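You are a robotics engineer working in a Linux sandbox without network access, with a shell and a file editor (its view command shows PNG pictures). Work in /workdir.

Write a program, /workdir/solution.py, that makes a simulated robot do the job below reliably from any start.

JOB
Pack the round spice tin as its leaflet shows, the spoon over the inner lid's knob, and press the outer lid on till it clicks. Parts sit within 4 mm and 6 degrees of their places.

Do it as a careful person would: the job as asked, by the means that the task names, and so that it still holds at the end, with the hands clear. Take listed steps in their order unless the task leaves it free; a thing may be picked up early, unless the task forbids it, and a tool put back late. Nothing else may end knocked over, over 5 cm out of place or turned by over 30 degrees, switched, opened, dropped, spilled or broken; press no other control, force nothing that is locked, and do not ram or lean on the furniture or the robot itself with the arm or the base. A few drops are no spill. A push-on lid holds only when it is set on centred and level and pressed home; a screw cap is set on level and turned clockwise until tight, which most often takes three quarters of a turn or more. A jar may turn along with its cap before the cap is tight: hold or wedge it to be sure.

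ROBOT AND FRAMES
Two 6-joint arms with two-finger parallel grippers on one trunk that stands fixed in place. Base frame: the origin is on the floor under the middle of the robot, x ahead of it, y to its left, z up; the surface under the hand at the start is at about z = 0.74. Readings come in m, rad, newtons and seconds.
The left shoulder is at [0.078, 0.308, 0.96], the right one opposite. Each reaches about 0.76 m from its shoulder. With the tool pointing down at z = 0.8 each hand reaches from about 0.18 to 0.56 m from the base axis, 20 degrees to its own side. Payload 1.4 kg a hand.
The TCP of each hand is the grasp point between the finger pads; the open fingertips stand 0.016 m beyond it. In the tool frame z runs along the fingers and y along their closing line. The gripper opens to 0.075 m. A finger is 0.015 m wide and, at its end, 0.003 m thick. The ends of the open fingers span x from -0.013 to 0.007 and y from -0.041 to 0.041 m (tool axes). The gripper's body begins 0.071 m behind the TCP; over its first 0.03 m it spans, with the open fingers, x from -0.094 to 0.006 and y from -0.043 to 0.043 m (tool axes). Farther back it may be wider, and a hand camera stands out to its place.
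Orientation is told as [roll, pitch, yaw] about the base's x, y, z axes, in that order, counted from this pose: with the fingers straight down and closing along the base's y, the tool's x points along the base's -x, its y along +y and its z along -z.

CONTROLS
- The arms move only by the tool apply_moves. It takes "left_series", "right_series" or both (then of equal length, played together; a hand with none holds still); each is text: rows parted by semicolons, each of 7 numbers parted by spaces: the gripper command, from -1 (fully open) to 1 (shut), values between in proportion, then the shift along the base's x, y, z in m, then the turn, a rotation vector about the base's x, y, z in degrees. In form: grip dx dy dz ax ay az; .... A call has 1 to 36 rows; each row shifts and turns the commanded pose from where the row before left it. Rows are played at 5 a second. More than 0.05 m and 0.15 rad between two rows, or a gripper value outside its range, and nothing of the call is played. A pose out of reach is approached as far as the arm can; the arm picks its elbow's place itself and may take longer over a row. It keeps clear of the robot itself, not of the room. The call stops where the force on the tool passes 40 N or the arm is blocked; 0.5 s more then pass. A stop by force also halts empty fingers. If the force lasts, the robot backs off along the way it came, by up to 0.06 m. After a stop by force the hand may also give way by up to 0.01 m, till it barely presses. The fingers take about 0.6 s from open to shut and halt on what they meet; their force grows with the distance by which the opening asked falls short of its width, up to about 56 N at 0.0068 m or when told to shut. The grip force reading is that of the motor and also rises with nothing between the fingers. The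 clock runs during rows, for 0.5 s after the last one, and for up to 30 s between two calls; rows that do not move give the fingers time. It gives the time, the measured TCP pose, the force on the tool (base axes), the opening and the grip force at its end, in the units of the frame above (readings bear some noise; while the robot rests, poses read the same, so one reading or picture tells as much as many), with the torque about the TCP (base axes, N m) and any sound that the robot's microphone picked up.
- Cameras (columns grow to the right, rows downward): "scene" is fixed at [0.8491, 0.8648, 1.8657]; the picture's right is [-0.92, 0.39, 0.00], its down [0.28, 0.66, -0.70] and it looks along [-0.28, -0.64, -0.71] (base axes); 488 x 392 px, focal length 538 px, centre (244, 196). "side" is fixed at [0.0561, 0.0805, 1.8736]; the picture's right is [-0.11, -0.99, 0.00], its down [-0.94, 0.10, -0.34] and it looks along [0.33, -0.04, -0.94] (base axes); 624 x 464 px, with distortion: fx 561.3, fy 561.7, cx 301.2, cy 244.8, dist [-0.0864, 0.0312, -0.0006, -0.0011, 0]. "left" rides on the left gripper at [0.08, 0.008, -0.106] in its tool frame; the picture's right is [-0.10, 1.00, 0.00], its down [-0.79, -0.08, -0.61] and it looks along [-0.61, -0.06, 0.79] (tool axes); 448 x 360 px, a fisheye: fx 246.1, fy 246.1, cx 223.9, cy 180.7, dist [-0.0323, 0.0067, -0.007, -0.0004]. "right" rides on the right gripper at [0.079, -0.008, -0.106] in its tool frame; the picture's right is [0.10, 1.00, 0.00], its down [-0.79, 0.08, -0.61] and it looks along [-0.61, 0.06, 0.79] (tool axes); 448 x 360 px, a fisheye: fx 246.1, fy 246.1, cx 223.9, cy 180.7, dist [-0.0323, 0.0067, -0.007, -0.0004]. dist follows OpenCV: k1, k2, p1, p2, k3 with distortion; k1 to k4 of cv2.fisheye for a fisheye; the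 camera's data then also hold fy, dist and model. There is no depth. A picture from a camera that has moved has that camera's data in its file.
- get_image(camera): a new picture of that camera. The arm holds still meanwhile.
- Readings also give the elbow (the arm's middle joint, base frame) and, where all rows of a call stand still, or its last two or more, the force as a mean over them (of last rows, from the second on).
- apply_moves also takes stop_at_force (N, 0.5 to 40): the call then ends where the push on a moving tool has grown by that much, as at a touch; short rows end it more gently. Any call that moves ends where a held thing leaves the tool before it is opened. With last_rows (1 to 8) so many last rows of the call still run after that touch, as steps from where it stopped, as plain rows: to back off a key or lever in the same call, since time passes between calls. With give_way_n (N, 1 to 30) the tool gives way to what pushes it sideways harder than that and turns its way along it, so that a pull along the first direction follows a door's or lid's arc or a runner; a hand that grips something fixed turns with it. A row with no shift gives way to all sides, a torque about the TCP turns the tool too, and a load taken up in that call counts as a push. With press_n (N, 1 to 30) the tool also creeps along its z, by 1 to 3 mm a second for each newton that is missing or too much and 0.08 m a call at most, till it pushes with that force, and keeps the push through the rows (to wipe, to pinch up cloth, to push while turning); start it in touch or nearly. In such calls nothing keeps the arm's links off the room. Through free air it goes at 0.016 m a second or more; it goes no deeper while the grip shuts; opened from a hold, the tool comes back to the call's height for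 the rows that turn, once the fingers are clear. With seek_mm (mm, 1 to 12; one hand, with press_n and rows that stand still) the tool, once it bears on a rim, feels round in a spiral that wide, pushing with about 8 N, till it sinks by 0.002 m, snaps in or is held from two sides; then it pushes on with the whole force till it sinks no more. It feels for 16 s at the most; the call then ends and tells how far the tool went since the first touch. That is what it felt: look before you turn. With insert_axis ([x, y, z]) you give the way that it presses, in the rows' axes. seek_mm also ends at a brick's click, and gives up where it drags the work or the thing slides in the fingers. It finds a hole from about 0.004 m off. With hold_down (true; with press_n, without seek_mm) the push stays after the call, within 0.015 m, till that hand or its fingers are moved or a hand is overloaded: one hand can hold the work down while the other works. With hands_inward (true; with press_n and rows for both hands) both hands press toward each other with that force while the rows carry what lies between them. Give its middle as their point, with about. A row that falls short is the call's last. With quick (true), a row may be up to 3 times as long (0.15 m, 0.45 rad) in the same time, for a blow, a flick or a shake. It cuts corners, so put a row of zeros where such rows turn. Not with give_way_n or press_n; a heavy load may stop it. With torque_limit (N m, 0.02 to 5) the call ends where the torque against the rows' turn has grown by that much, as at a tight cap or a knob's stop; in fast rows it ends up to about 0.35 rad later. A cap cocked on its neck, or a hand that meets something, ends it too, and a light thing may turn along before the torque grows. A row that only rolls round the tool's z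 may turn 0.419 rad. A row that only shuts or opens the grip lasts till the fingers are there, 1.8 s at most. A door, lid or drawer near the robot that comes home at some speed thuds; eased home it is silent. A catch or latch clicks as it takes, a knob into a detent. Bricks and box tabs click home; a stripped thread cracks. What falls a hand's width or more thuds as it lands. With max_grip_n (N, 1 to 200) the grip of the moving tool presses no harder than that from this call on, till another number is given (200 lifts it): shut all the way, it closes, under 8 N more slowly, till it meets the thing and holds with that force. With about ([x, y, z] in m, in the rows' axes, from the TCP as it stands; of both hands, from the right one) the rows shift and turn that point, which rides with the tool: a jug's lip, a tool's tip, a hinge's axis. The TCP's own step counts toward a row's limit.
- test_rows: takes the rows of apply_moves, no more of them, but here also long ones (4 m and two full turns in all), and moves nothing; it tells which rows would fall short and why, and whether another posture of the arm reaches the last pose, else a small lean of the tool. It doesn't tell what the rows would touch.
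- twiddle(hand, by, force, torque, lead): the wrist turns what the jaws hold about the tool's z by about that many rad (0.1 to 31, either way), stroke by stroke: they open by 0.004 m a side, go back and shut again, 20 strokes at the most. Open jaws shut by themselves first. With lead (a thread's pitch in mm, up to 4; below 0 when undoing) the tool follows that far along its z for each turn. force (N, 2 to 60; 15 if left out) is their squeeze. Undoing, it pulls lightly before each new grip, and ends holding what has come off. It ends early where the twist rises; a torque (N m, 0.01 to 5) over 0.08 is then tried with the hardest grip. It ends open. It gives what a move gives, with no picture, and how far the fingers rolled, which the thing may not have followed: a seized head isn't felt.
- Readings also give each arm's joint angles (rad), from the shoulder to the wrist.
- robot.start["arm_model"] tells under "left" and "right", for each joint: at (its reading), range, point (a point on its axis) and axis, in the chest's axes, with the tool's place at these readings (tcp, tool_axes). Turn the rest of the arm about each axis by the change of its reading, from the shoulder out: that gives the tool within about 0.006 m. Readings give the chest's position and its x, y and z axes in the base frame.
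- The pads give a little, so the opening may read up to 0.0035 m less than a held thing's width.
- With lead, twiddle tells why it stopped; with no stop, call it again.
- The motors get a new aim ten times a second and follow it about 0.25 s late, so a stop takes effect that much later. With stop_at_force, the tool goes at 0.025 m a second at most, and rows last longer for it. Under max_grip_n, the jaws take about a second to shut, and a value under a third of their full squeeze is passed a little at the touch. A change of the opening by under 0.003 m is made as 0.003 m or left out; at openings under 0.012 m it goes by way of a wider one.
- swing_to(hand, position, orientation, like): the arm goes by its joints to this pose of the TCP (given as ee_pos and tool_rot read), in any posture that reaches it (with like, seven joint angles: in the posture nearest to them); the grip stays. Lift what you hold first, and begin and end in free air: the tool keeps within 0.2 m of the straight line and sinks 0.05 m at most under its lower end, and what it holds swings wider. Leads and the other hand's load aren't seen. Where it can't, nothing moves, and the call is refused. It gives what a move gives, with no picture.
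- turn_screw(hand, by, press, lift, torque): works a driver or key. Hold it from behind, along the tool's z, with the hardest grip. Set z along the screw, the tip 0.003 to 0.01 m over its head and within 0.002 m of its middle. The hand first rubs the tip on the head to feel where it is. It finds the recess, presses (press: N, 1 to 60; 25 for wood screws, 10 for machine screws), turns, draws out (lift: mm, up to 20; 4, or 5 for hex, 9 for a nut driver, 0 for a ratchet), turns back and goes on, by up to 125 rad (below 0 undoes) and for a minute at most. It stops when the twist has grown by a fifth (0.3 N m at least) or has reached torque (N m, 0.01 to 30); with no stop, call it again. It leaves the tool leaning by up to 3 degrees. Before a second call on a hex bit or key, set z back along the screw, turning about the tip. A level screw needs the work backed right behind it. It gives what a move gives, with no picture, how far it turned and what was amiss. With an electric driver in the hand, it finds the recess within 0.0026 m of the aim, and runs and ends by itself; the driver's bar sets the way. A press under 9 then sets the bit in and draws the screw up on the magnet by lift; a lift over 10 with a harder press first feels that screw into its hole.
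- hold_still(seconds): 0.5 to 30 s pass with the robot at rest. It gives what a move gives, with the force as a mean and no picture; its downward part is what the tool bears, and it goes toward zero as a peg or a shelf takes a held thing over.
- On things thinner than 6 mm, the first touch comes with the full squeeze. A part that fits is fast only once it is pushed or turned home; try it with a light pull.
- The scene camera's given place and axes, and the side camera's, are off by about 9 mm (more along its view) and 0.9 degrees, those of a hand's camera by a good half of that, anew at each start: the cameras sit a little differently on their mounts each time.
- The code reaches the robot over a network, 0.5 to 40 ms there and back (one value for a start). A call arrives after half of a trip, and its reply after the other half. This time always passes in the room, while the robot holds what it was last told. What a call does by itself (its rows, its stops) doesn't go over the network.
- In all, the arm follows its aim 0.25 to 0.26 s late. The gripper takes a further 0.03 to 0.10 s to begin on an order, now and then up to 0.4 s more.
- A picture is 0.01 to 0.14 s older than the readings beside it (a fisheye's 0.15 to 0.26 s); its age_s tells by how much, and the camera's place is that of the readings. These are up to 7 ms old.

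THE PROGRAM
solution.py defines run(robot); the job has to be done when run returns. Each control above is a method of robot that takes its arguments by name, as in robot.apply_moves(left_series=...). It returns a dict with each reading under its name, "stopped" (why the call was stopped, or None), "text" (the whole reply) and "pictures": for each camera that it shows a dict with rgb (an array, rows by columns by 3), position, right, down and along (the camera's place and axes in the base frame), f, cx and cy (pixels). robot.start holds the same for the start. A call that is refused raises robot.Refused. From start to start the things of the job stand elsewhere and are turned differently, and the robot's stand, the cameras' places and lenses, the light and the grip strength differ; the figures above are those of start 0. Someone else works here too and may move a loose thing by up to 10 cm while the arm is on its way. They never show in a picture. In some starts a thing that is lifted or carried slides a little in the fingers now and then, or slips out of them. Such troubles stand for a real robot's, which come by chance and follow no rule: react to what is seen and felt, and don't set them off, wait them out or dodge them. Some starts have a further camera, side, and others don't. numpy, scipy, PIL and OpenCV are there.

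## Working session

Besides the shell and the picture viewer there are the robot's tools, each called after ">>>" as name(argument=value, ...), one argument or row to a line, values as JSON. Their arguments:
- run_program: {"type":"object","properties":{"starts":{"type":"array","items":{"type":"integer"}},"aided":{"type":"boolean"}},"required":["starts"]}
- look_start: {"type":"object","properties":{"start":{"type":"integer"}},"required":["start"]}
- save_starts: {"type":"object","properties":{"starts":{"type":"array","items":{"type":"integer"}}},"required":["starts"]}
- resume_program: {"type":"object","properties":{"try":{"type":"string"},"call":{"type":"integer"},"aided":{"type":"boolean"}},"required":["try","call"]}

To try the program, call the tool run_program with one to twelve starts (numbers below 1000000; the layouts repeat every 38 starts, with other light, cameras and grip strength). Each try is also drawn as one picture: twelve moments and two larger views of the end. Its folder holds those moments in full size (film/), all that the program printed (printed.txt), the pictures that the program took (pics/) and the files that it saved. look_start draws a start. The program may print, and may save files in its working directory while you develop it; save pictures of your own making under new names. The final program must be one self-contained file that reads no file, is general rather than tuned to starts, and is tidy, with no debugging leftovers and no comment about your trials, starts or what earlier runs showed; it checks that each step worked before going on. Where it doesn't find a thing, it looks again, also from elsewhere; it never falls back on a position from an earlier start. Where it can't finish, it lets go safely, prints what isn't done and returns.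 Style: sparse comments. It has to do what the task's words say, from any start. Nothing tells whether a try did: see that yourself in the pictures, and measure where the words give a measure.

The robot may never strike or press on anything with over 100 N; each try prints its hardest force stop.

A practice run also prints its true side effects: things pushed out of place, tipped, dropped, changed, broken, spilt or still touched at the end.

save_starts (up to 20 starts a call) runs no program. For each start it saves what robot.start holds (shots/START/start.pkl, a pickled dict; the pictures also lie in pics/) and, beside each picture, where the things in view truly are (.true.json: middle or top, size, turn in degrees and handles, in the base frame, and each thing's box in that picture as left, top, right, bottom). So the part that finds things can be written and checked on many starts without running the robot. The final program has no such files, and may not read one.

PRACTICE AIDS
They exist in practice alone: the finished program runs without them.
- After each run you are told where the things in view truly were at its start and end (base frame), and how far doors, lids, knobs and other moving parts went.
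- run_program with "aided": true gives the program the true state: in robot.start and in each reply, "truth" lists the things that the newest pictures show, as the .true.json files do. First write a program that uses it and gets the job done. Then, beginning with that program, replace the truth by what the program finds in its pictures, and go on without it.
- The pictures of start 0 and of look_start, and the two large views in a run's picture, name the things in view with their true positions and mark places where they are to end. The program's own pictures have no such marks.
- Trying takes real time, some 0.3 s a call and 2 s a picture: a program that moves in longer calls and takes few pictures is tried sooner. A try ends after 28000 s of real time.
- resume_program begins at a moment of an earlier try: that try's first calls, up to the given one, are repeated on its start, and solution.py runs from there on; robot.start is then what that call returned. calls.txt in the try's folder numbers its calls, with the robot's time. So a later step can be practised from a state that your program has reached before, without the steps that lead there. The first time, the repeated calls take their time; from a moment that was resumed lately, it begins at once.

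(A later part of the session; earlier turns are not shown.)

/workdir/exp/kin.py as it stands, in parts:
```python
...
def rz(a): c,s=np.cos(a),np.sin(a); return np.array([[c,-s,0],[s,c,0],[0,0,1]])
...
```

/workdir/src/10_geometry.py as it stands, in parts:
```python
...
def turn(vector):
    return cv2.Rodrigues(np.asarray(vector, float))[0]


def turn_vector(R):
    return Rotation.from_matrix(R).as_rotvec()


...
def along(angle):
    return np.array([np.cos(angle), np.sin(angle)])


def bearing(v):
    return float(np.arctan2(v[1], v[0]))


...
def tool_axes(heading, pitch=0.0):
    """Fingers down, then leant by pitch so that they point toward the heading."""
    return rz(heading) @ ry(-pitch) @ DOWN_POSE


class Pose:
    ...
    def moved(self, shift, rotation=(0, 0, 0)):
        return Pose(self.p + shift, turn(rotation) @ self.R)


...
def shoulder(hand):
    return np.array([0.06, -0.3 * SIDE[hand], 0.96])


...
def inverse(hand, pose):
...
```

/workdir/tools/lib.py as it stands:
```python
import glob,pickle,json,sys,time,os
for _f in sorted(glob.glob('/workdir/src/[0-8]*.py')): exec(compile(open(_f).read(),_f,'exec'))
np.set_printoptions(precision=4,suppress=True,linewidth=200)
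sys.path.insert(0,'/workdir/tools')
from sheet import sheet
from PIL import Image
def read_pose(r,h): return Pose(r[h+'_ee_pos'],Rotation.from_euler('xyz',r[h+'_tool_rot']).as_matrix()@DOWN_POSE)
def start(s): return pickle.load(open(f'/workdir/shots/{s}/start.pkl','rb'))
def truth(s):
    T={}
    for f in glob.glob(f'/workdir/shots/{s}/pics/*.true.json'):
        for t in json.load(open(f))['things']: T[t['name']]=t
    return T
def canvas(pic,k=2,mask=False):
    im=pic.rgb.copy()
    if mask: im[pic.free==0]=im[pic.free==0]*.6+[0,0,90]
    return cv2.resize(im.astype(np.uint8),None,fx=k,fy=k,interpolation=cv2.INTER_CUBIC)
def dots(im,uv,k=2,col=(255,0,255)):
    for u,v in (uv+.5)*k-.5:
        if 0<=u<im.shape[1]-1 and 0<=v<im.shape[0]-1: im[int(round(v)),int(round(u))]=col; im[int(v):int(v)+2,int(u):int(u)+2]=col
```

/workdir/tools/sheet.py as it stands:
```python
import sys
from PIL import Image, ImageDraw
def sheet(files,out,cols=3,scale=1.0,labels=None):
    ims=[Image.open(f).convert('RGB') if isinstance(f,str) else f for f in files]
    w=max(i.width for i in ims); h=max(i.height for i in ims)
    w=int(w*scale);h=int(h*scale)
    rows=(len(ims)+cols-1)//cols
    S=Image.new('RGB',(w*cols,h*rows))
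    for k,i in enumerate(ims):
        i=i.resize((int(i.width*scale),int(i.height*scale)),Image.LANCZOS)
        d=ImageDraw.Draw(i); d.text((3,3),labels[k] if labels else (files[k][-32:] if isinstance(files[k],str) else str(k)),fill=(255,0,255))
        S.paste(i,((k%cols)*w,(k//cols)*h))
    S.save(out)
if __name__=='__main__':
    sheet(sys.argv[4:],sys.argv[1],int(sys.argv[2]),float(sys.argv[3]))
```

View /workdir/view/a.png

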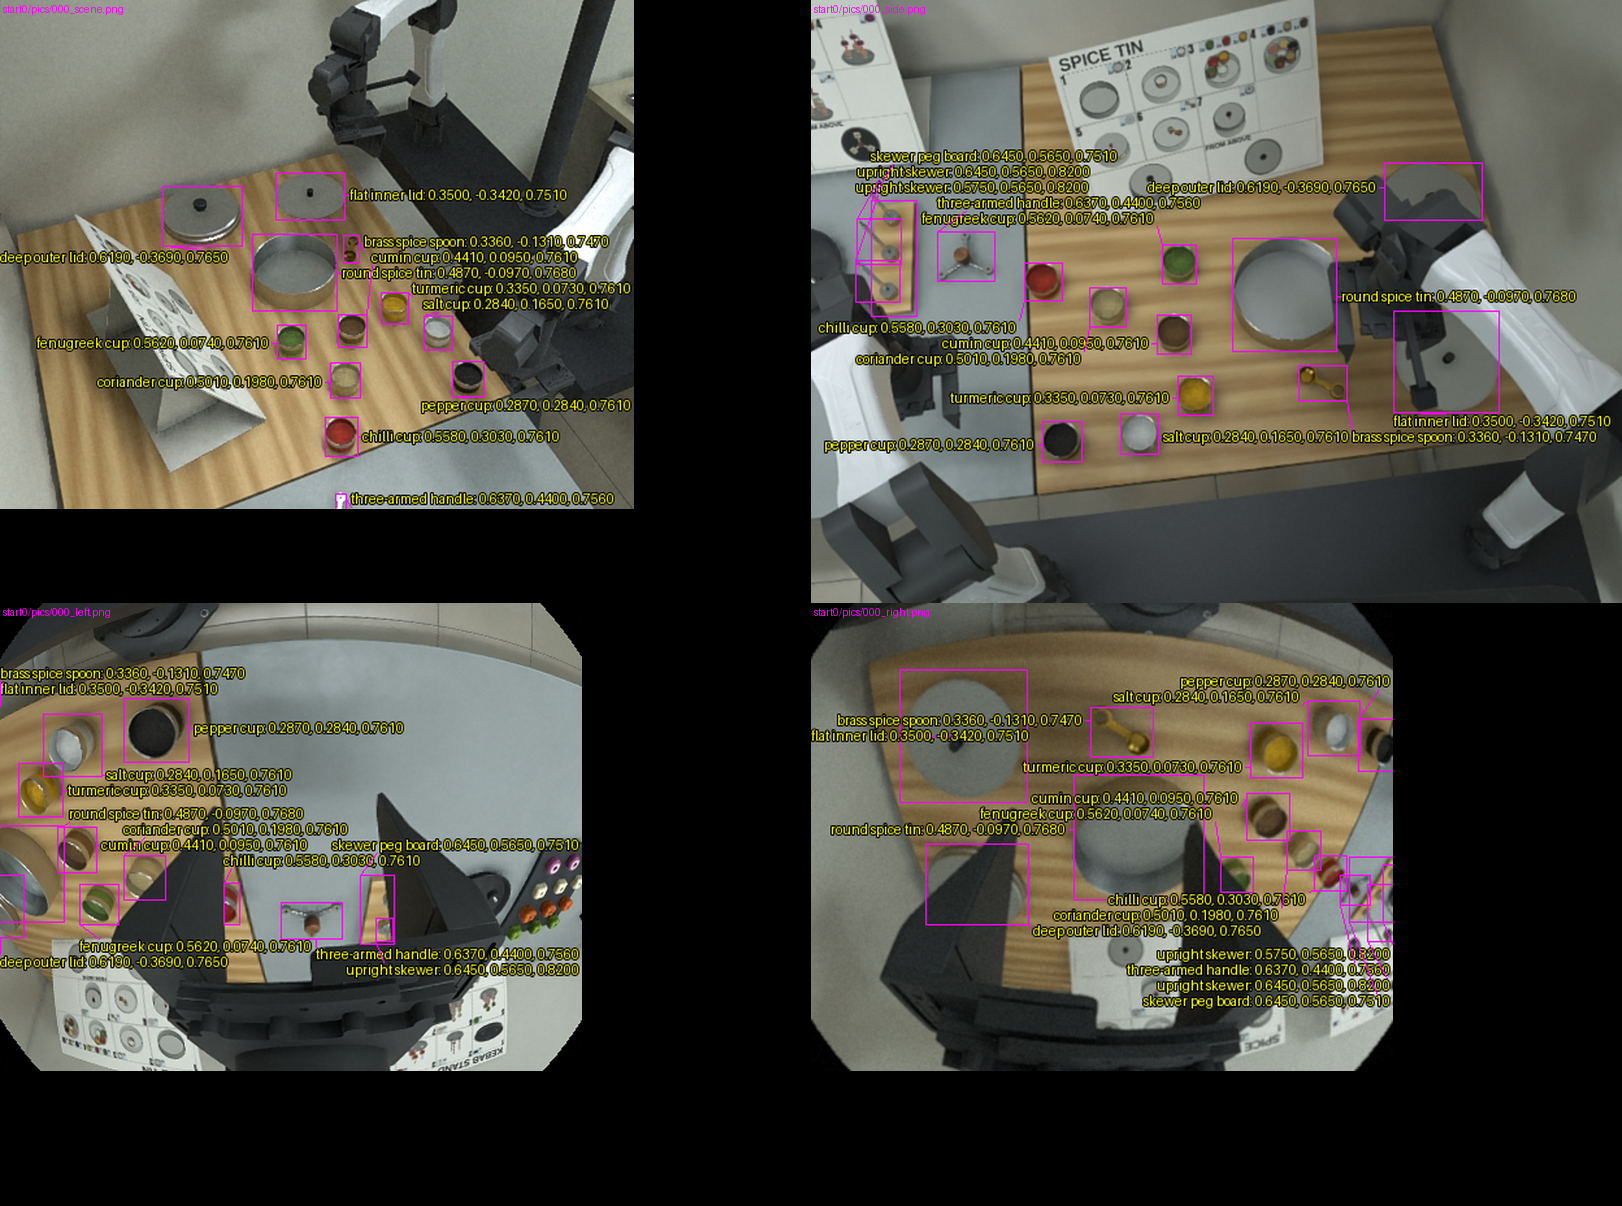

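```bash
cd /workdir && cat > /tmp/f.py <<'E'
import sys; sys.path.insert(0,'/workdir/tools')
from lib import *
np.set_printoptions(precision=1)
L=pickle.load(open('runs/005_start2/log.pkl','rb'))
cmd=read_pose(L[0][2],'right'); qp=None
for i,(n,k,r) in enumerate(L[1:]):
    if 'right_ee_pos' not in r: continue
    d=np.zeros(3); nr=0
    if 'right_series' in k:
        for row in k['right_series'].split(';'):
            v=np.array(row.split(),float); cmd=cmd.moved(v[1:4],np.radians(v[4:])); d+=v[1:4]; nr+=1
    q=np.delete(r['right_joint angles'],2); qc=inverse('right',cmd)
    if i<64: print(i,n[:5],nr,d*1000,'err',(read_pose(r,'right').p-cmd.p)*1000,'q-qc',(q-qc)*1000,'F',r['right_wrist_force'])
print(L[5][2]['text'])
E
python3 /tmp/f.py
```

```text
0 swing 0 [0. 0. 0.] err [ 136.7  148.9 -154.8] q-qc [ 309.   760.6 -506.1 -270.2    2.5 -118.9] F [-3.5, -1.6, -0.2]
1 apply 1 [-0.6  1.1  0. ] err [ 138.5  149.4 -154.8] q-qc [ 306.3  762.  -509.7 -275.1    2.6 -118.6] F [-0.6, 0.1, 0.8]
2 apply 1 [-0.6  1.1  0. ] err [ 139.1  149.2 -155. ] q-qc [ 302.6  763.5 -511.2 -276.9    2.6 -120.3] F [-0.6, -0.3, 0.6]
3 apply 1 [-0.6  1.1  0. ] err [ 139.4  148.8 -154.7] q-qc [ 299.9  764.9 -512.8 -276.7    2.6 -122.1] F [-0.9, -1.3, 0.6]
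4 apply 1 [-0.6  1.1  0. ] err [ 140.5  149.4 -157. ] q-qc [ 299.2  767.3 -507.4 -288.6    0.7 -125.8] F [-0.6, -0.3, 1.0]
5 apply 1 [-0.6  1.1  0. ] err [ 140.4  149.3 -157. ] q-qc [ 295.4  767.7 -508.9 -288.4    2.7 -125.5] F [-0.1, 0.4, 0.0]
6 apply 1 [-0.6  1.1  0. ] err [ 141.   149.6 -157.6] q-qc [ 294.7  774.1 -515.5 -287.3    2.8 -129.2] F [-2.5, -1.3, -0.1]
7 apply 1 [ 0.6 -1.1  0. ] err [ 140.5  150.3 -157.6] q-qc [ 297.4  770.7 -513.9 -287.4    2.7 -127.5] F [-0.9, -0.9, -0.2]
8 apply 1 [ 0.6 -1.1  0. ] err [ 139.8  151.1 -157.5] q-qc [ 302.2  769.3 -510.4 -288.6    2.7 -125.8] F [-0.9, 0.7, 0.2]
9 apply 1 [ 0.6 -1.1  0. ] err [ 140.1  151.5 -157.8] q-qc [ 304.9  769.9 -510.8 -287.7    2.6 -126.1] F [-1.4, 0.5, -0.9]
10 apply 1 [ 0.6 -1.1  0. ] err [ 139.8  152.3 -157.8] q-qc [ 308.6  768.5 -511.2 -287.9    2.6 -124.3] F [-1.1, -0.2, 0.0]
11 apply 1 [ 0.6 -1.1  0. ] err [ 139.9  152.5 -157.8] q-qc [ 311.3  767.  -509.7 -288.1    2.6 -122.6] F [-0.8, 0.1, 0.7]
12 apply 1 [ 0.6 -1.1  0. ] err [ 139.8  152.9 -157.7] q-qc [ 314.   765.6 -508.1 -288.2    2.5 -120.9] F [-1.3, -1.4, -0.3]
13 apply 1 [ 0.6 -1.1  0. ] err [ 139.9  152.4 -157.6] q-qc [ 315.7  766.1 -508.5 -286.4    2.5 -119.3] F [-2.4, -1.1, 0.1]
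14 apply 1 [ 0.6 -1.1  0. ] err [ 139.5  152.9 -157.4] q-qc [ 316.4  764.7 -506.9 -286.6    2.4 -119.6] F [-2.7, -0.9, -0.9]
15 apply 1 [ 0.6 -1.1  0. ] err [ 139.7  152.4 -157.5] q-qc [ 318.   761.2 -503.2 -288.7    2.4 -117.9] F [-0.2, -0.1, 0.6]
16 apply 1 [ 0.6 -1.1  0. ] err [ 139.5  153.1 -157.6] q-qc [ 320.7  761.7 -503.6 -286.9    2.3 -116.3] F [-0.2, -0.1, 0.3]
17 apply 1 [ 0.6 -1.1  0. ] err [ 139.9  153.2 -157.7] q-qc [ 321.3  760.3 -503.  -287.1    2.3 -114.6] F [-0.7, -0.6, 1.0]
18 apply 1 [ 0.6 -1.1  0. ] err [ 140.1  152.9 -157.6] q-qc [ 323.   758.8 -500.3 -289.3    2.3 -113. ] F [0.3, 0.4, 0.7]
19 apply 1 [-0.6  1.1  0. ] err [ 140.5  152.  -157.7] q-qc [ 320.3  760.3 -502.  -287.1    2.3 -112.6] F [0.0, -0.3, 0.1]
20 apply 1 [-0.6  1.1  0. ] err [ 140.5  151.7 -157.6] q-qc [ 316.7  761.7 -503.6 -288.9    2.3 -116.3] F [0.3, 0.2, 1.7]
21 apply 1 [-0.6  1.1  0. ] err [ 140.8  150.9 -157.7] q-qc [ 314.   763.2 -505.2 -288.7    2.4 -117.9] F [-0.7, -0.4, -0.2]
22 apply 1 [-0.6  1.1  0. ] err [ 141.3  150.1 -157.6] q-qc [ 309.4  764.7 -506.9 -288.6    2.4 -119.6] F [-1.2, -0.1, -0.5]
23 apply 1 [-0.6  1.1  0. ] err [ 141.2  149.8 -157.9] q-qc [ 308.7  766.1 -508.5 -286.4    2.5 -121.3] F [-2.2, -0.9, 0.4]
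24 apply 1 [-0.6  1.1  0. ] err [ 141.7  149.5 -157.6] q-qc [ 304.   765.6 -508.1 -288.2    2.5 -122.9] F [0.9, 0.4, 0.9]
25 apply 1 [-0.2 -0.1 -1.2] err [ 141.4  149.9 -156.4] q-qc [ 306.8  764.9 -510.9 -286.6    1.6 -123.2] F [1.4, 0.1, 0.4]
26 apply 1 [-0.2 -0.1 -1.2] err [ 140.5  149.8 -157.1] q-qc [ 304.6  762.3 -506.6 -288.1    0.7 -123.4] F [0.7, 0.7, 1.0]
27 apply 1 [-0.2 -0.1 -1.2] err [ 140.7  149.8 -156.1] q-qc [ 306.4  763.6 -513.4 -283.5   -0.2 -124.7] F [-1.6, 1.2, 0.2]
28 apply 1 [-0.2 -0.1 -1.2] err [ 140.9  150.2 -155.2] q-qc [ 306.1  760.9 -513.2 -285.9   -1.1 -124.9] F [0.5, 0.3, 1.1]
29 apply 1 [-0.2 -0.1 -1.2] err [ 141.2  150.  -156.3] q-qc [ 305.9  769.2 -520.9 -282.4   -1.  -124.2] F [0.8, 0.7, 0.2]
30 apply 1 [-0.3 -0.1 -1.2] err [ 140.5  150.  -157.1] q-qc [ 305.7  778.5 -534.6 -270.8   -2.9 -125.4] F [-4.2, -1.5, -0.5]
31 apply 1 [0.3 0.1 1.2] err [ 140.3  150.4 -158.6] q-qc [ 305.9  778.2 -527.9 -276.4   -2.  -124.2] F [-0.3, -0.3, 0.9]
32 apply 1 [0.2 0.1 1.2] err [ 140.1  150.2 -159.7] q-qc [ 306.1  779.9 -525.2 -277.9   -1.1 -123.9] F [-1.6, -0.9, 0.5]
33 apply 1 [0.2 0.1 1.2] err [ 140.8  150.2 -160.6] q-qc [ 308.4  779.6 -520.4 -281.5    0.8 -123.7] F [0.1, 1.7, 0.4]
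34 apply 1 [0.2 0.1 1.2] err [ 140.6  149.9 -161.9] q-qc [ 306.6  780.3 -517.6 -284.1    1.7 -123.4] F [0.3, 0.5, 0.7]
35 apply 1 [0.2 0.1 1.2] err [ 140.6  149.3 -162.9] q-qc [ 306.8  780.9 -512.9 -286.6    2.6 -124.2] F [1.0, 0.6, -0.8]
36 apply 1 [0.2 0.1 1.2] err [ 140.4  150.2 -164.5] q-qc [ 307.   781.6 -506.1 -293.2    3.5 -122.9] F [0.9, 0.7, -0.2]
37 apply 1 [0.2 0.1 1.2] err [ 140.4  148.8 -165.6] q-qc [ 305.3  782.2 -499.3 -295.8    4.4 -123.7] F [-1.1, -0.7, 0.8]
38 apply 1 [0.2 0.1 1.2] err [ 139.9  149.9 -166.9] q-qc [ 307.5  782.8 -496.4 -298.4    5.3 -122.4] F [0.6, 0.1, 0.2]
39 apply 1 [0.2 0.1 1.2] err [ 139.7  149.8 -168. ] q-qc [ 307.8  783.4 -493.6 -299.     6.2 -122.1] F [-0.5, -0.5, -0.2]
40 apply 1 [0.2 0.1 1.2] err [ 139.3  149.9 -169.2] q-qc [ 310.   782.  -484.8 -305.5    9.1 -121.9] F [0.0, 1.1, 0.0]
41 apply 1 [0.2 0.1 1.2] err [ 138.8  149.3 -168.4] q-qc [ 310.2  773.6 -471.9 -311.1    8.1 -121.6] F [1.1, 0.5, -0.2]
42 apply 1 [0.2 0.1 1.2] err [ 138.6  149.4 -169.6] q-qc [ 310.5  774.2 -468.  -311.7    9.  -121.4] F [1.7, -0.1, 0.1]
43 apply 1 [-0.2 -0.1 -1.2] err [ 139.   149.  -168.4] q-qc [ 308.2  773.6 -472.9 -311.1    8.1 -122.6] F [1.3, 0.9, -0.2]
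44 apply 1 [-0.2 -0.1 -1.2] err [ 138.9  149.3 -167.2] q-qc [ 308.   773.  -476.8 -306.5    7.1 -121.9] F [1.5, 0.3, -0.8]
45 apply 1 [-0.2 -0.1 -1.2] err [ 139.2  149.2 -166. ] q-qc [ 307.8  772.4 -481.6 -306.     6.2 -122.1] F [1.9, -0.2, -0.1]
46 apply 1 [-0.2 -0.1 -1.2] err [ 139.3  149.4 -164.8] q-qc [ 307.5  771.8 -486.4 -303.4    5.3 -122.4] F [1.3, 1.3, 0.5]
47 apply 1 [-0.2 -0.1 -1.2] err [ 139.7  149.6 -163.5] q-qc [ 309.3  773.2 -492.3 -298.8    6.4 -122.7] F [0.5, 0.0, -1.1]
48 apply 1 [-0.2 -0.1 -1.2] err [ 139.8  149.9 -162.4] q-qc [ 309.   772.6 -497.1 -296.2    5.5 -122.9] F [-0.5, -1.0, 0.4]
49 apply 1 [-0.7 -0.4 -0.6] err [ 141.3  149.7 -161.2] q-qc [ 307.3  771.4 -503.  -295.     2.6 -123.7] F [2.8, 0.7, 0.6]
50 apply 1 [-0.7 -0.4 -0.6] err [ 140.5  149.3 -161.5] q-qc [ 307.6  770.1 -499.9 -295.7    1.7 -122.4] F [2.1, 1.7, 1.4]
51 apply 1 [-0.7 -0.4 -0.6] err [ 140.5  149.6 -161.5] q-qc [ 307.9  772.9 -503.8 -294.4    0.7 -122.1] F [-1.6, -0.8, -1.0]
52 apply 1 [-0.7 -0.4 -0.6] err [ 141.2  149.9 -160.9] q-qc [ 308.2  773.7 -506.7 -295.2   -0.2 -122.9] F [1.3, 1.1, 0.7]
53 apply 1 [-0.7 -0.4 -0.6] err [ 141.5  150.5 -160.2] q-qc [ 310.5  774.5 -510.6 -293.9    0.9 -121.6] F [0.5, -0.6, -0.4]
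54 apply 1 [-0.7 -0.4 -0.6] err [ 141.1  150.4 -160.5] q-qc [ 310.8  773.3 -507.5 -294.6   -0.  -121.3] F [0.8, -0.6, 0.9]
55 apply 1 [0.7 0.4 0.6] err [ 140.6  149.6 -161.3] q-qc [ 308.5  774.5 -506.6 -291.9    0.9 -122.6] F [-3.0, -1.4, -1.4]
56 apply 1 [0.7 0.4 0.6] err [ 140.7  150.  -161.1] q-qc [ 310.2  775.7 -507.7 -290.2    1.8 -121.9] F [-2.6, -1.9, -0.3]
57 apply 1 [0.7 0.4 0.6] err [ 140.4  149.8 -161.5] q-qc [ 307.9  774.9 -505.8 -292.4    0.7 -122.1] F [-1.0, -0.7, -0.1]
58 apply 1 [0.7 0.4 0.6] err [ 141.5  150.1 -160.1] q-qc [ 307.6  772.1 -508.9 -290.7    1.7 -122.4] F [2.1, 1.0, -0.2]
59 apply 1 [0.7 0.4 0.6] err [ 140.6  149.9 -160.9] q-qc [ 307.3  773.4 -507.  -289.     2.6 -122.7] F [-0.6, -0.5, -0.4]
60 apply 1 [0.7 0.4 0.6] err [ 141.   148.9 -161. ] q-qc [ 305.   772.6 -506.1 -289.2    3.5 -123.9] F [-2.9, -1.2, -0.2]
61 apply 1 [0.7 0.4 0.6] err [ 140.1  149.5 -161.5] q-qc [ 306.7  773.8 -504.2 -289.5    6.4 -123.2] F [-1.6, -0.6, -0.6]
62 apply 1 [0.7 0.4 0.6] err [ 141.6  149.4 -160.2] q-qc [ 304.4  773.  -509.2 -288.8    5.3 -124.5] F [1.1, 1.1, -0.2]
63 apply 1 [0.7 0.4 0.6] err [ 140.2  149.7 -161. ] q-qc [ 306.1  772.2 -505.2 -289.1    6.3 -123.8] F [-1.3, -0.5, 0.2]
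time_s: 4.1
left_ee_pos: [0.2964, 0.4101, 1.011]
left_tool_rot: [0.004, 0.004, 0.004]
left_wrist_force: [-0.3, -0.2, 0.6]
left_ft_torque: [-0.01, 0.02, 0.0]
left_grip_width: 0.0752
left_gripper_force: 0.0
left_joint angles: [-0.372, 0.119, 0.0, 1.578, 1.447, 1.576, -0.368]
left_elbow: [0.1079, 0.3191, 1.222]
right_ee_pos: [0.4373, -0.096, 0.8745]
right_tool_rot: [0.007, -0.003, 0.438]
right_wrist_force: [-0.6, -0.3, 1.0]
right_ft_torque: [0.02, 0.04, -0.04]
right_grip_width: 0.0752
right_gripper_force: 0.1
right_joint angles: [0.489, 0.86, 0.0, 1.021, 1.257, 1.564, 0.049]
right_elbow: [0.2539, -0.1971, 1.1321]
right joints allow a turn about the tool's z of: [2.094, -2.094]
chest position: [-0.0002, -0.0002, 0.9598]
chest axes: [[1.0, 0.0, 0.0], [0.0, 1.0, 0.0], [0.0, 0.0, 1.0]]
```

```bash
cd /workdir && python3 tools/sheet.py view/a.png 6 0.62 $(for s in 1 3 4 5 8 9 11 13 15 17 19 22 24 26 28 30 33 36; do echo shots/$s/pics/000_right.png; done); python3 tools/sheet.py view/b.png 3 1.2 runs/004_start2/pics/0{35,39,44,48,54,60}_right.png
```

```text
(no output)
```

View /workdir/view/a.png

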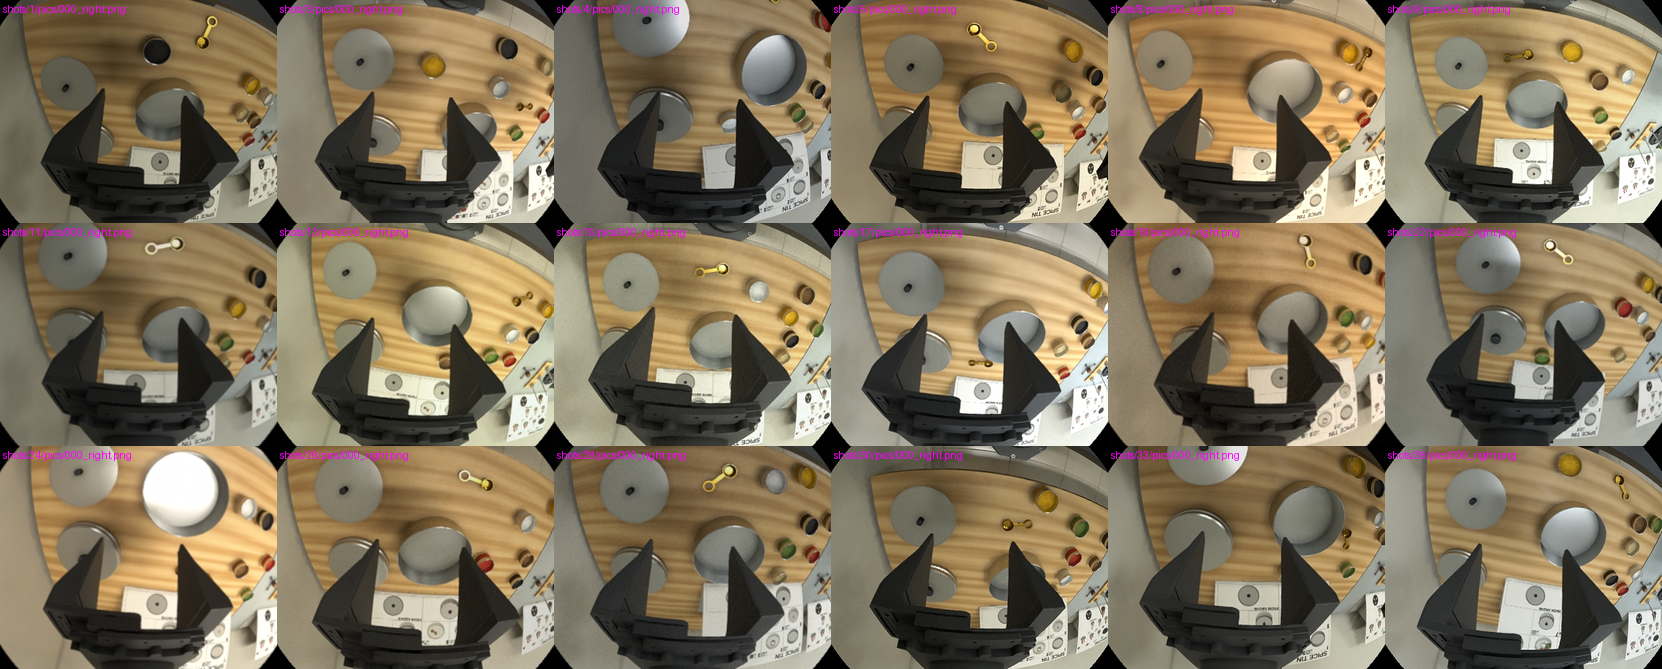

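View /workdir/view/b.png

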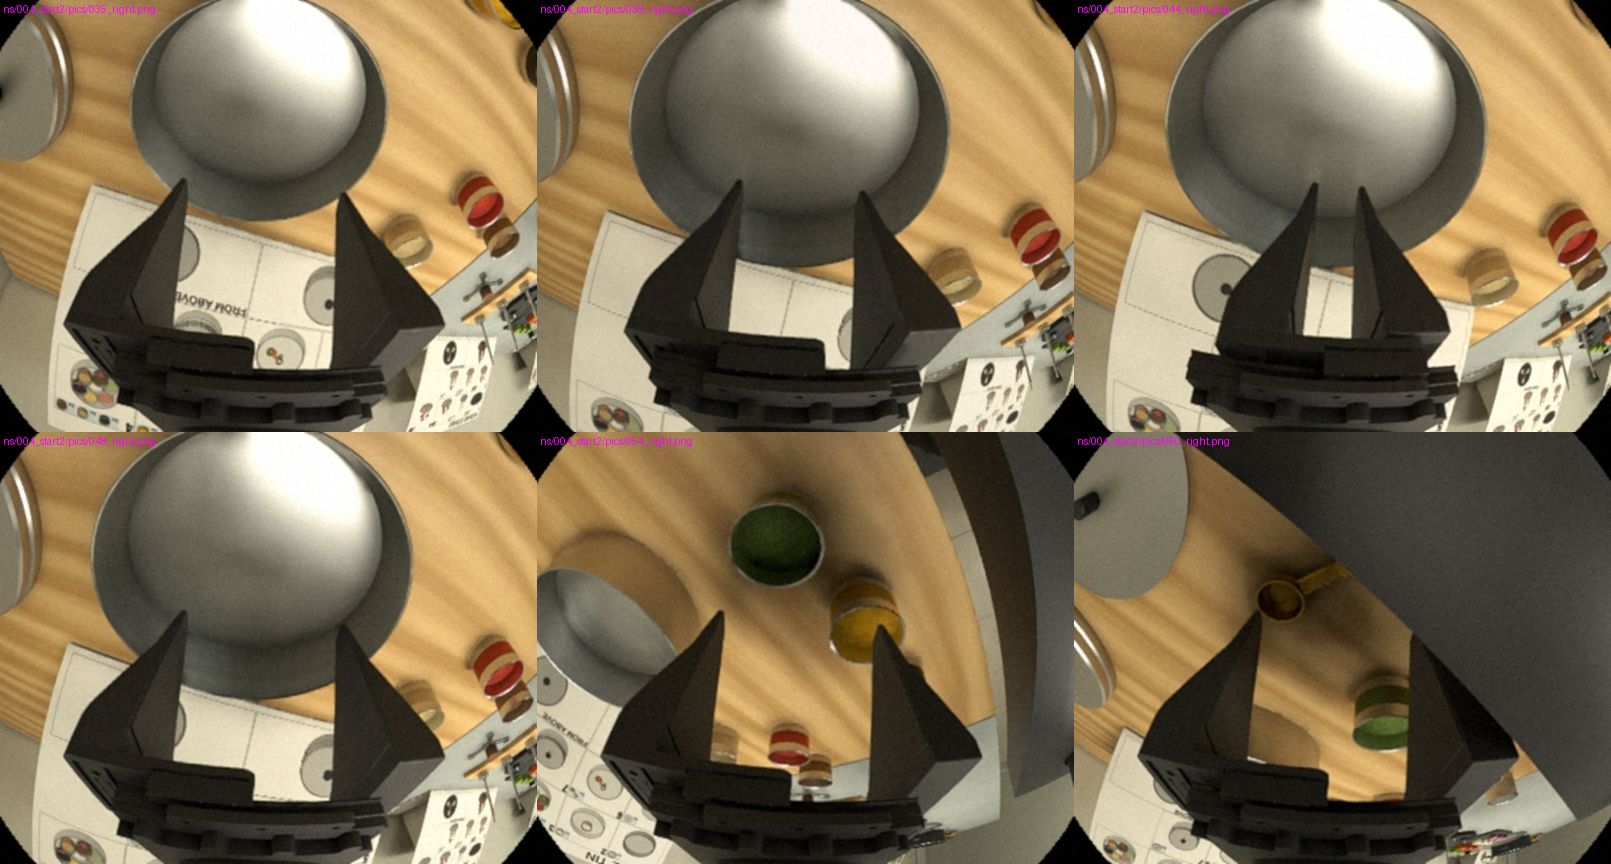

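```bash
cd /workdir && cat > tools/build.py <<'E'
import sys,glob
parts=sorted(glob.glob('/workdir/src/[0-8]*.py'))
extra=sys.argv[1:]
if not extra: parts+=sorted(glob.glob('/workdir/src/9*.py'))
open('/workdir/solution.py','w').write(''.join(open(f).read().rstrip('\n')+'\n\n' for f in parts+extra).rstrip('\n')+'\n')
E
cat > exp/rec.py <<'E'
import pickle, time
np.set_printoptions(precision=1,suppress=True,linewidth=200)
class Rec:
    def __init__(s,robot):
        s.r=robot; s.log=[('start',{},robot.start)]; s.last=robot.start; s.start=robot.start; s.Refused=robot.Refused; s.truth={}
        s.note(robot.start)
    def note(s,out):
        for t in out.get('truth',[]): s.truth[t['name']]=t
    def __getattr__(s,n):
        def f(**k):
            out=getattr(s.r,n)(**k); s.log.append((n,k,out)); s.note(out)
            if 'left_ee_pos' in out: s.last=out
            return out
        return f
    def save(s): pickle.dump(s.log,open('log.pkl','wb'))
E
cat > exp/e1.py <<'E'
def read_pose(r,h): return Pose(r[h+'_ee_pos'],Rotation.from_euler('xyz',r[h+'_tool_rot']).as_matrix()@DOWN_POSE)
def run(robot):
    rb=Rec(robot); h='right'; cmd=[read_pose(robot.start,h)]; rng=np.random.default_rng(1); D=[]
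    def play(P,tag=None):
        rows=[]
        for p in P:
            rows.append('-1 %.6f %.6f %.6f %.5f %.5f %.5f'%(*(p.p-cmd[0].p),*np.degrees(turn_vector(p.R@cmd[0].R.T)))); cmd[0]=p
        r=rb.apply_moves(right_series=';'.join(rows)); D.append((tag,cmd[0].p,cmd[0].R,read_pose(r,h).p,read_pose(r,h).R))
        if r['stopped'] or 'reach' in r['text']: print(r['text'][:300])
    def line(a,b,n): return [Pose(a.p+(b.p-a.p)*k/n,turn(turn_vector(b.R@a.R.T)*k/n)@a.R) for k in range(1,n+1)]
    try:
        for pi,(p,hd,pt) in enumerate([([.40,-.15,.885],40,20),([.50,-.12,.885],-10,25)]):
            T=Pose(p,tool_axes(np.radians(hd),np.radians(pt))); play(line(cmd[0],T,14)); side=at(along(bearing(T.p-shoulder(h))+np.pi/2),0)
            for k in range(4): play([T]*(1+3*k),(pi,'still',k))
            for name,up,n,lat in (('a',.02,2,0),('b',.02,5,0),('c',.03,3,.008),('d',.012,2,.008)):
                for k in range(9):
                    G=T.moved(rng.uniform(-.003,.003,3)); A=G.moved(UP*up+side*lat)
                    play(line(cmd[0],A,2)+[A]+line(A,G,n),(pi,name,k))
            for step in (.004,.010):
                for n in (1,2,3,4):
                    A=T.moved(UP*.02); G=T.moved(-UP*.01*n)
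                    play(line(cmd[0],A,3)+[A]+line(A,G,int(round((.02+.01*n)/step))),(pi,'down%g'%step,n))
            A=T.moved(UP*.02); play(line(cmd[0],A,3)+[A]+line(A,T,2),(pi,'steps',0))
            for k in range(8): play([T.moved(-UP*.005*(k+1))],(pi,'steps',k+1))
    finally: pickle.dump(D,open('D.pkl','wb'))
E
python3 tools/build.py exp/rec.py exp/e1.py
```

```text
(no output)
```

>>> run_program(
  starts=[0,7,12],
  aided=true,
)

```text
start 0: the program ran to its end; ended at 205 s after 116 calls; force stops 0; side effects: none; picture: runs/007_start0/film.png
truly, at the start (base frame, m): round spice tin middle [0.487, -0.097, 0.768], turned -86.0 degrees; salt cup middle [0.284, 0.165, 0.761], turned 14.0 degrees; turmeric cup middle [0.335, 0.073, 0.761], turned 174.0 degrees; chilli cup middle [0.558, 0.303, 0.761], turned -73.0 degrees; fenugreek cup middle [0.562, 0.074, 0.761], turned -179.0 degrees; cumin cup middle [0.441, 0.095, 0.761], turned -47.0 degrees; coriander cup middle [0.501, 0.198, 0.761], turned -58.0 degrees; pepper cup middle [0.287, 0.284, 0.761], turned 109.0 degrees; flat inner lid middle [0.35, -0.342, 0.751], turned -161.0 degrees; brass spice spoon middle [0.336, -0.131, 0.747], turned 57.0 degrees; deep outer lid middle [0.619, -0.369, 0.765], turned 43.0 degrees; upright skewer middle [0.575, 0.565, 0.82], turned -90.0 degrees; three-armed handle middle [0.637, 0.44, 0.756], turned -90.0 degrees; upright skewer middle [0.645, 0.565, 0.82], turned -90.0 degrees; skewer peg board middle [0.645, 0.565, 0.751], turned -90.0 degrees
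truly, at the end (base frame, m): round spice tin middle [0.487, -0.097, 0.768], turned -86.0 degrees; salt cup middle [0.284, 0.165, 0.761], turned 14.0 degrees; turmeric cup middle [0.335, 0.073, 0.761], turned 174.0 degrees; chilli cup middle [0.558, 0.303, 0.761], turned -73.0 degrees; fenugreek cup middle [0.562, 0.074, 0.761], turned -179.0 degrees; cumin cup middle [0.441, 0.095, 0.761], turned -47.0 degrees; coriander cup middle [0.501, 0.198, 0.761], turned -58.0 degrees; pepper cup middle [0.287, 0.284, 0.761], turned 109.0 degrees; flat inner lid middle [0.35, -0.342, 0.751], turned -161.0 degrees; brass spice spoon middle [0.336, -0.131, 0.747], turned 57.0 degrees; deep outer lid middle [0.619, -0.369, 0.765], turned 43.0 degrees; spice tin leaflet middle [0.795, 0.019, 0.873], turned -80.0 degrees; upright skewer middle [0.575, 0.565, 0.82], turned -90.0 degrees; three-armed handle middle [0.637, 0.44, 0.756], turned -90.0 degrees; upright skewer middle [0.645, 0.565, 0.82], turned -90.0 degrees; skewer peg board middle [0.645, 0.565, 0.751], turned -90.0 degrees

start 7: the program ran to its end; ended at 205 s after 116 calls; force stops 0; side effects: none; picture: runs/007_start7/film.png
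truly, at the start (base frame, m): round spice tin middle [0.5, -0.11, 0.768], turned -99.0 degrees; salt cup middle [0.499, 0.289, 0.761], turned -127.0 degrees; turmeric cup middle [0.325, 0.046, 0.761], turned -42.0 degrees; chilli cup middle [0.592, 0.266, 0.761], turned -28.0 degrees; fenugreek cup middle [0.535, 0.071, 0.761], turned -2.0 degrees; cumin cup middle [0.473, 0.169, 0.761], turned 150.0 degrees; coriander cup middle [0.599, 0.166, 0.761], turned -81.0 degrees; pepper cup middle [0.31, 0.195, 0.761], turned -32.0 degrees; flat inner lid middle [0.357, -0.344, 0.751], turned -103.0 degrees; brass spice spoon middle [0.295, -0.118, 0.747], turned -61.0 degrees; deep outer lid middle [0.606, -0.352, 0.765], turned -167.0 degrees; upright skewer middle [0.575, 0.565, 0.82], turned -90.0 degrees; three-armed handle middle [0.637, 0.44, 0.756], turned -90.0 degrees; upright skewer middle [0.645, 0.565, 0.82], turned -90.0 degrees; skewer peg board middle [0.645, 0.565, 0.751], turned -90.0 degrees
truly, at the end (base frame, m): round spice tin middle [0.5, -0.11, 0.768], turned -99.0 degrees; salt cup middle [0.499, 0.289, 0.761], turned -127.0 degrees; turmeric cup middle [0.325, 0.046, 0.761], turned -42.0 degrees; chilli cup middle [0.592, 0.266, 0.761], turned -28.0 degrees; fenugreek cup middle [0.535, 0.071, 0.761], turned -2.0 degrees; cumin cup middle [0.473, 0.169, 0.761], turned 150.0 degrees; coriander cup middle [0.599, 0.166, 0.761], turned -81.0 degrees; pepper cup middle [0.31, 0.195, 0.761], turned -32.0 degrees; flat inner lid middle [0.357, -0.344, 0.751], turned -103.0 degrees; brass spice spoon middle [0.295, -0.118, 0.747], turned -61.0 degrees; deep outer lid middle [0.606, -0.352, 0.765], turned -167.0 degrees; spice tin leaflet middle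 [0.787, 0.041, 0.873], turned -81.0 degrees; upright skewer middle [0.575, 0.565, 0.82], turned -90.0 degrees; three-armed handle middle [0.637, 0.44, 0.756], turned -90.0 degrees; upright skewer middle [0.645, 0.565, 0.82], turned -90.0 degrees; skewer peg board middle [0.645, 0.565, 0.751], turned -90.0 degrees

start 12: the program ran to its end; ended at 207 s after 116 calls; force stops 0; side effects: none; picture: runs/007_start12/film.png
truly, at the start (base frame, m): round spice tin middle [0.542, -0.072, 0.768], turned 176.0 degrees; salt cup middle [0.508, 0.117, 0.761], turned -63.0 degrees; turmeric cup middle [0.278, -0.009, 0.761], turned -179.0 degrees; chilli cup middle [0.401, 0.253, 0.761], turned 33.0 degrees; fenugreek cup middle [0.613, 0.106, 0.761], turned -169.0 degrees; cumin cup middle [0.367, 0.017, 0.761], turned -15.0 degrees; coriander cup middle [0.336, 0.153, 0.761], turned 106.0 degrees; pepper cup middle [0.298, 0.259, 0.761], turned 33.0 degrees; flat inner lid middle [0.348, -0.284, 0.751], turned 91.0 degrees; brass spice spoon middle [0.268, -0.132, 0.747], turned -36.0 degrees; deep outer lid middle [0.591, -0.328, 0.765], turned -111.0 degrees
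truly, at the end (base frame, m): round spice tin middle [0.542, -0.072, 0.768], turned 176.0 degrees; salt cup middle [0.508, 0.117, 0.761], turned -63.0 degrees; turmeric cup middle [0.278, -0.009, 0.761], turned -179.0 degrees; chilli cup middle [0.401, 0.253, 0.761], turned 33.0 degrees; fenugreek cup middle [0.613, 0.106, 0.761], turned -169.0 degrees; cumin cup middle [0.367, 0.017, 0.761], turned -15.0 degrees; coriander cup middle [0.336, 0.153, 0.761], turned 106.0 degrees; pepper cup middle [0.298, 0.259, 0.761], turned 33.0 degrees; flat inner lid middle [0.348, -0.284, 0.751], turned 91.0 degrees; brass spice spoon middle [0.268, -0.132, 0.747], turned -36.0 degrees; deep outer lid middle [0.591, -0.328, 0.765], turned -111.0 degrees; spice tin leaflet middle [0.784, 0.064, 0.873], turned -87.0 degrees
```

```bash
cd /workdir && cat > /tmp/f.py <<'E'
import sys; sys.path.insert(0,'/workdir/tools')
from lib import *
np.set_printoptions(precision=1)
for s in (0,7,12):
    D=pickle.load(open(f'runs/007_start{s}/D.pkl','rb')); G={}
    for tag,cp,cR,p,R in D:
        if tag is None: continue
        a=bearing(cp-shoulder('right')); e=rz(-a)@(p-cp)*1000
        G.setdefault(tag[:2],[]).append(np.r_[e,(inverse('right',Pose(p,R))-inverse('right',Pose(cp,cR)))*1000])
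    for k,v in G.items():
        v=np.array(v)
        if k[1] in 'abcd': print(s,k,'mean',v[1:,:3].mean(0),'sd',v[1:,:3].std(0),'q',v[1:,3:].mean(0),v[1:,3:].std(0))
        else: print(s,k,'rad',v[:,0],'lat',v[:,1],'z',v[:,2])
E
python3 /tmp/f.py
```

```text
0 (0, 'still') rad [1.5 1.4 1.3 1.2] lat [1.5 1.5 1.5 1.4] z [5.  4.9 4.8 4.6]
0 (0, 'a') mean [ 0.4 -1.5  4.7] sd [1.2 1.2 1.7] q [-0.3 -8.9 -7.1 10.4  9.5  4.8] [3.5 3.  6.2 3.5 1.8 4.1]
0 (0, 'b') mean [-0.4 -1.3  4.9] sd [0.8 0.8 1.3] q [ -0.2 -12.1  -3.9  10.4   8.3   3.5] [2.4 3.2 4.  2.4 1.3 3.6]
0 (0, 'c') mean [0.4 0.7 6.1] sd [0.6 0.9 0.9] q [  4.  -12.8  -7.6  11.9   6.8   9.3] [2.1 1.9 3.5 3.7 2.1 2.6]
0 (0, 'd') mean [0.2 1.7 3.3] sd [0.7 1.1 2.3] q [ 6.3 -4.9 -7.3 10.1  6.9 11. ] [2.4 6.6 3.3 3.6 1.8 2.3]
0 (0, 'down0.004') rad [ 0.6  0.5 -0.7  1.7] lat [ 0.3  0.2 -0.4  0.1] z [5.  4.6 4.7 5.7]
0 (0, 'down0.01') rad [-0.8 -0.9 -0.3  1.4] lat [ 0.8  0.4 -0.9 -0.4] z [4.2 5.1 3.6 5. ]
0 (0, 'steps') rad [2.4 2.7 1.6 0.6 0.2 0.3 1.8 0.8 1.2] lat [-1.  -0.9 -0.6 -0.7 -0.5 -0.5  0.5 -0.8 -1. ] z [3.9 4.7 4.4 3.2 4.5 4.7 5.  5.6 5. ]
0 (1, 'still') rad [-1.  -1.  -0.8 -0.7] lat [-0.3 -0.3 -0.2 -0.1] z [3.  3.  3.  3.1]
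0 (1, 'a') mean [-1.2  0.6  3.4] sd [0.9 0.9 2.6] q [-1.3 -8.6 -0.2  7.9 -7.7 -0. ] [2.1 6.3 5.2 3.  1.3 2.6]
0 (1, 'b') mean [-0.9  1.1  4.8] sd [0.4 0.7 2.2] q [ -0.2 -11.6  -0.1   7.5  -6.6   1.9] [1.5 4.9 3.2 2.7 1.3 2.8]
0 (1, 'c') mean [-0.8  1.9  3.7] sd [0.8 1.5 1.9] q [  3.3 -10.    2.    4.9  -0.6   7.9] [2.5 4.9 6.5 4.2 1.5 3.2]
0 (1, 'd') mean [-1.   2.1  3.1] sd [0.8 0.6 2.3] q [ 3.6 -8.9  2.4  4.9 -0.9  7.9] [1.2 6.  5.3 3.3 1.2 0.9]
0 (1, 'down0.004') rad [-1.4 -1.5 -0.3 -0.4] lat [-0.3 -0.  -0.1 -0.7] z [4.8 6.7 5.8 7. ]
0 (1, 'down0.01') rad [-0.6  1.   1.1 -1.2] lat [ 0.  -0.7 -0.  -0.7] z [4.2 9.7 7.4 7.2]
0 (1, 'steps') rad [-1.8 -2.2 -2.4 -1.6 -0.8 -0.7 -0.9 -1.  -0.6] lat [-1.  -0.3 -0.9  0.4 -0.4 -0.4  0.6  0.7 -0.5] z [-1.1  0.9  2.7  4.4  7.4  7.9  8.   7.2  7.6]
7 (0, 'still') rad [ 0.  -0.1 -0.1 -0.2] lat [-1.4 -1.4 -1.3 -1.2] z [5.3 5.2 5.1 4.9]
7 (0, 'a') mean [ 0.8 -0.4  4.1] sd [0.4 1.  1.3] q [ 2.1 -6.7 -7.9  9.1  8.3  4.1] [2.7 3.9 2.  1.7 1.4 3.8]
7 (0, 'b') mean [ 0.5 -0.6  5.1] sd [0.6 0.9 1.2] q [ 1.6 -9.5 -7.9 11.3  7.9  3.4] [2.8 3.3 2.7 1.8 1.8 4.5]
7 (0, 'c') mean [1.4 2.1 6.3] sd [0.5 0.4 0.5] q [  7.1  -9.1 -13.   13.7   6.    9.7] [0.7 1.6 3.4 2.5 1.6 0.7]
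7 (0, 'd') mean [1.1 1.9 3. ] sd [0.6 0.7 1.9] q [  7.1  -1.2 -11.   10.1   7.2   9.9] [1.8 5.2 2.6 1.9 1.  1.3]
7 (0, 'down0.004') rad [1.6 1.4 1.7 2.4] lat [1.2 1.  1.4 0.5] z [5.1 5.6 4.6 5. ]
7 (0, 'down0.01') rad [2.4 1.  2.2 2.3] lat [0.6 0.4 0.2 0.5] z [6.  4.3 4.9 4.9]
7 (0, 'steps') rad [2.9 2.5 1.9 0.6 1.6 1.5 1.9 2.1 1.8] lat [1.2 1.3 0.6 0.6 0.8 0.6 0.3 0.6 0.8] z [3.6 5.2 5.5 4.8 5.7 5.2 4.9 4.8 4.5]
7 (1, 'still') rad [1.3 1.2 1.2 1.3] lat [-0.6 -0.6 -0.5 -0.3] z [3.5 3.4 3.4 3.4]
7 (1, 'a') mean [-0.9 -0.1  2.8] sd [0.4 0.6 2.6] q [-2.6 -7.1  0.   5.8 -7.9 -3.2] [1.5 7.5 4.2 2.7 1.1 2.1]
7 (1, 'b') mean [0.2 0.8 5.9] sd [0.5 0.6 2.3] q [-0.2 -9.4 -7.6 11.1 -5.3  1.1] [1.4 6.  2.9 1.5 1.5 2.4]
7 (1, 'c') mean [-0.3  2.2  3.1] sd [0.4 0.7 2.3] q [ 4.4 -6.3 -1.8  6.5  1.5 10. ] [1.1 4.7 1.8 2.1 2.2 0.7]
7 (1, 'd') mean [-0.9  1.7  1.9] sd [0.5 0.5 2. ] q [ 3.4 -4.3 -1.   7.   1.2  8.3] [0.8 5.6 3.5 1.6 1.5 1.1]
7 (1, 'down0.004') rad [ 0.4  0.1 -0.1  0.8] lat [-0.1  0.1  0.  -0.1] z [5.7 7.1 7.1 8.1]
7 (1, 'down0.01') rad [-1.4 -0.3  1.6  1.1] lat [-0.4 -0.3 -0.  -0.3] z [0.6 4.8 8.3 7.6]
7 (1, 'steps') rad [-1.2 -2.2 -1.3 -1.7  0.1  0.5  0.3  0.3  0.7] lat [-0.5 -0.8 -0.5  0.1 -0.1  0.5  0.2  0.2  0.1] z [-5.1 -4.  -0.9 -0.3  4.1  6.   6.6  7.3  7.9]
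12 (0, 'still') rad [-0.6 -0.7 -0.8 -1.1] lat [-1.8 -1.8 -1.7 -1.8] z [0.3 0.2 0.1 0. ]
12 (0, 'a') mean [ 1.2 -0.6  4.5] sd [0.7 0.8 1.2] q [ 1.5 -7.2 -8.4  8.5  6.6 -0.3] [2.4 3.7 3.6 2.7 1.2 3.4]
12 (0, 'b') mean [ 0.3 -0.6  5.3] sd [0.4 1.  1.3] q [  1.4 -12.5  -4.7   8.6   6.6  -0. ] [3.2 3.8 1.9 1.9 1.9 4.2]
12 (0, 'c') mean [1.2 2.7 6. ] sd [0.7 1.2 0.3] q [  8.8 -12.4  -7.2   8.    6.    9.3] [3.1 2.1 2.5 1.9 1.9 2.5]
12 (0, 'd') mean [1.  2.6 3.2] sd [0.4 0.8 2.2] q [ 8.7 -2.9 -9.3  8.7  5.6  8.2] [2.  5.8 1.5 2.2 1.  2.3]
12 (0, 'down0.004') rad [0.9 1.1 1.  2.3] lat [1.7 1.6 1.  0.6] z [5.9 5.9 5.6 4.8]
12 (0, 'down0.01') rad [1.8 1.4 0.9 0.7] lat [0.5 0.6 0.8 1.1] z [6.  5.7 5.7 4.4]
12 (0, 'steps') rad [0.2 0.2 0.6 0.8 1.6 1.6 1.2 1.4 1.5] lat [0.6 1.2 0.2 0.4 0.6 0.3 0.5 0.7 1.1] z [5.5 6.  6.  5.8 6.5 6.  4.5 5.4 5.6]
12 (1, 'still') rad [-1.3 -1.3 -1.2 -1.1] lat [0.2 0.3 0.4 0.5] z [3.1 3.1 3.1 3.2]
12 (1, 'a') mean [-1.   1.   2.3] sd [0.6 0.5 3.1] q [ -0.4 -10.8   8.8  -3.5  -8.7  -5.2] [1.1 7.7 2.7 1.  1.  1.9]
12 (1, 'b') mean [-0.7  1.6  4.9] sd [0.4 0.7 1.9] q [  1.1 -15.8   7.5  -1.5  -7.6  -3.1] [1.5 5.4 3.2 2.2 0.9 2.4]
12 (1, 'c') mean [-0.8  2.3  3.6] sd [0.5 0.7 2.5] q [  4.1 -14.2  10.1  -4.4  -1.4   3. ] [1.4 4.8 2.1 1.8 1.9 1.1]
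12 (1, 'd') mean [-1.2  2.3  2.8] sd [1.  0.4 2.7] q [  4.2 -12.6  10.3  -3.2  -1.6   2.9] [0.9 5.9 4.4 3.2 0.9 0.9]
12 (1, 'down0.004') rad [-1.5 -0.6  0.  -0.4] lat [0.8 0.7 0.9 0.2] z [5.1 8.4 7.4 7.7]
12 (1, 'down0.01') rad [-1.   1.5  0.  -0.3] lat [0.2 0.2 0.3 0. ] z [2.8 9.5 8.3 8.2]
12 (1, 'steps') rad [-2.1 -0.9 -0.7 -0.4  0.3 -1.1  0.5 -0.3  0.7] lat [ 0.1  0.4  0.1  1.  -0.3  0.1 -0.2  0.3  0.1] z [-1.3  1.8  3.8  5.   7.   7.   7.4  6.9  7.4]
```

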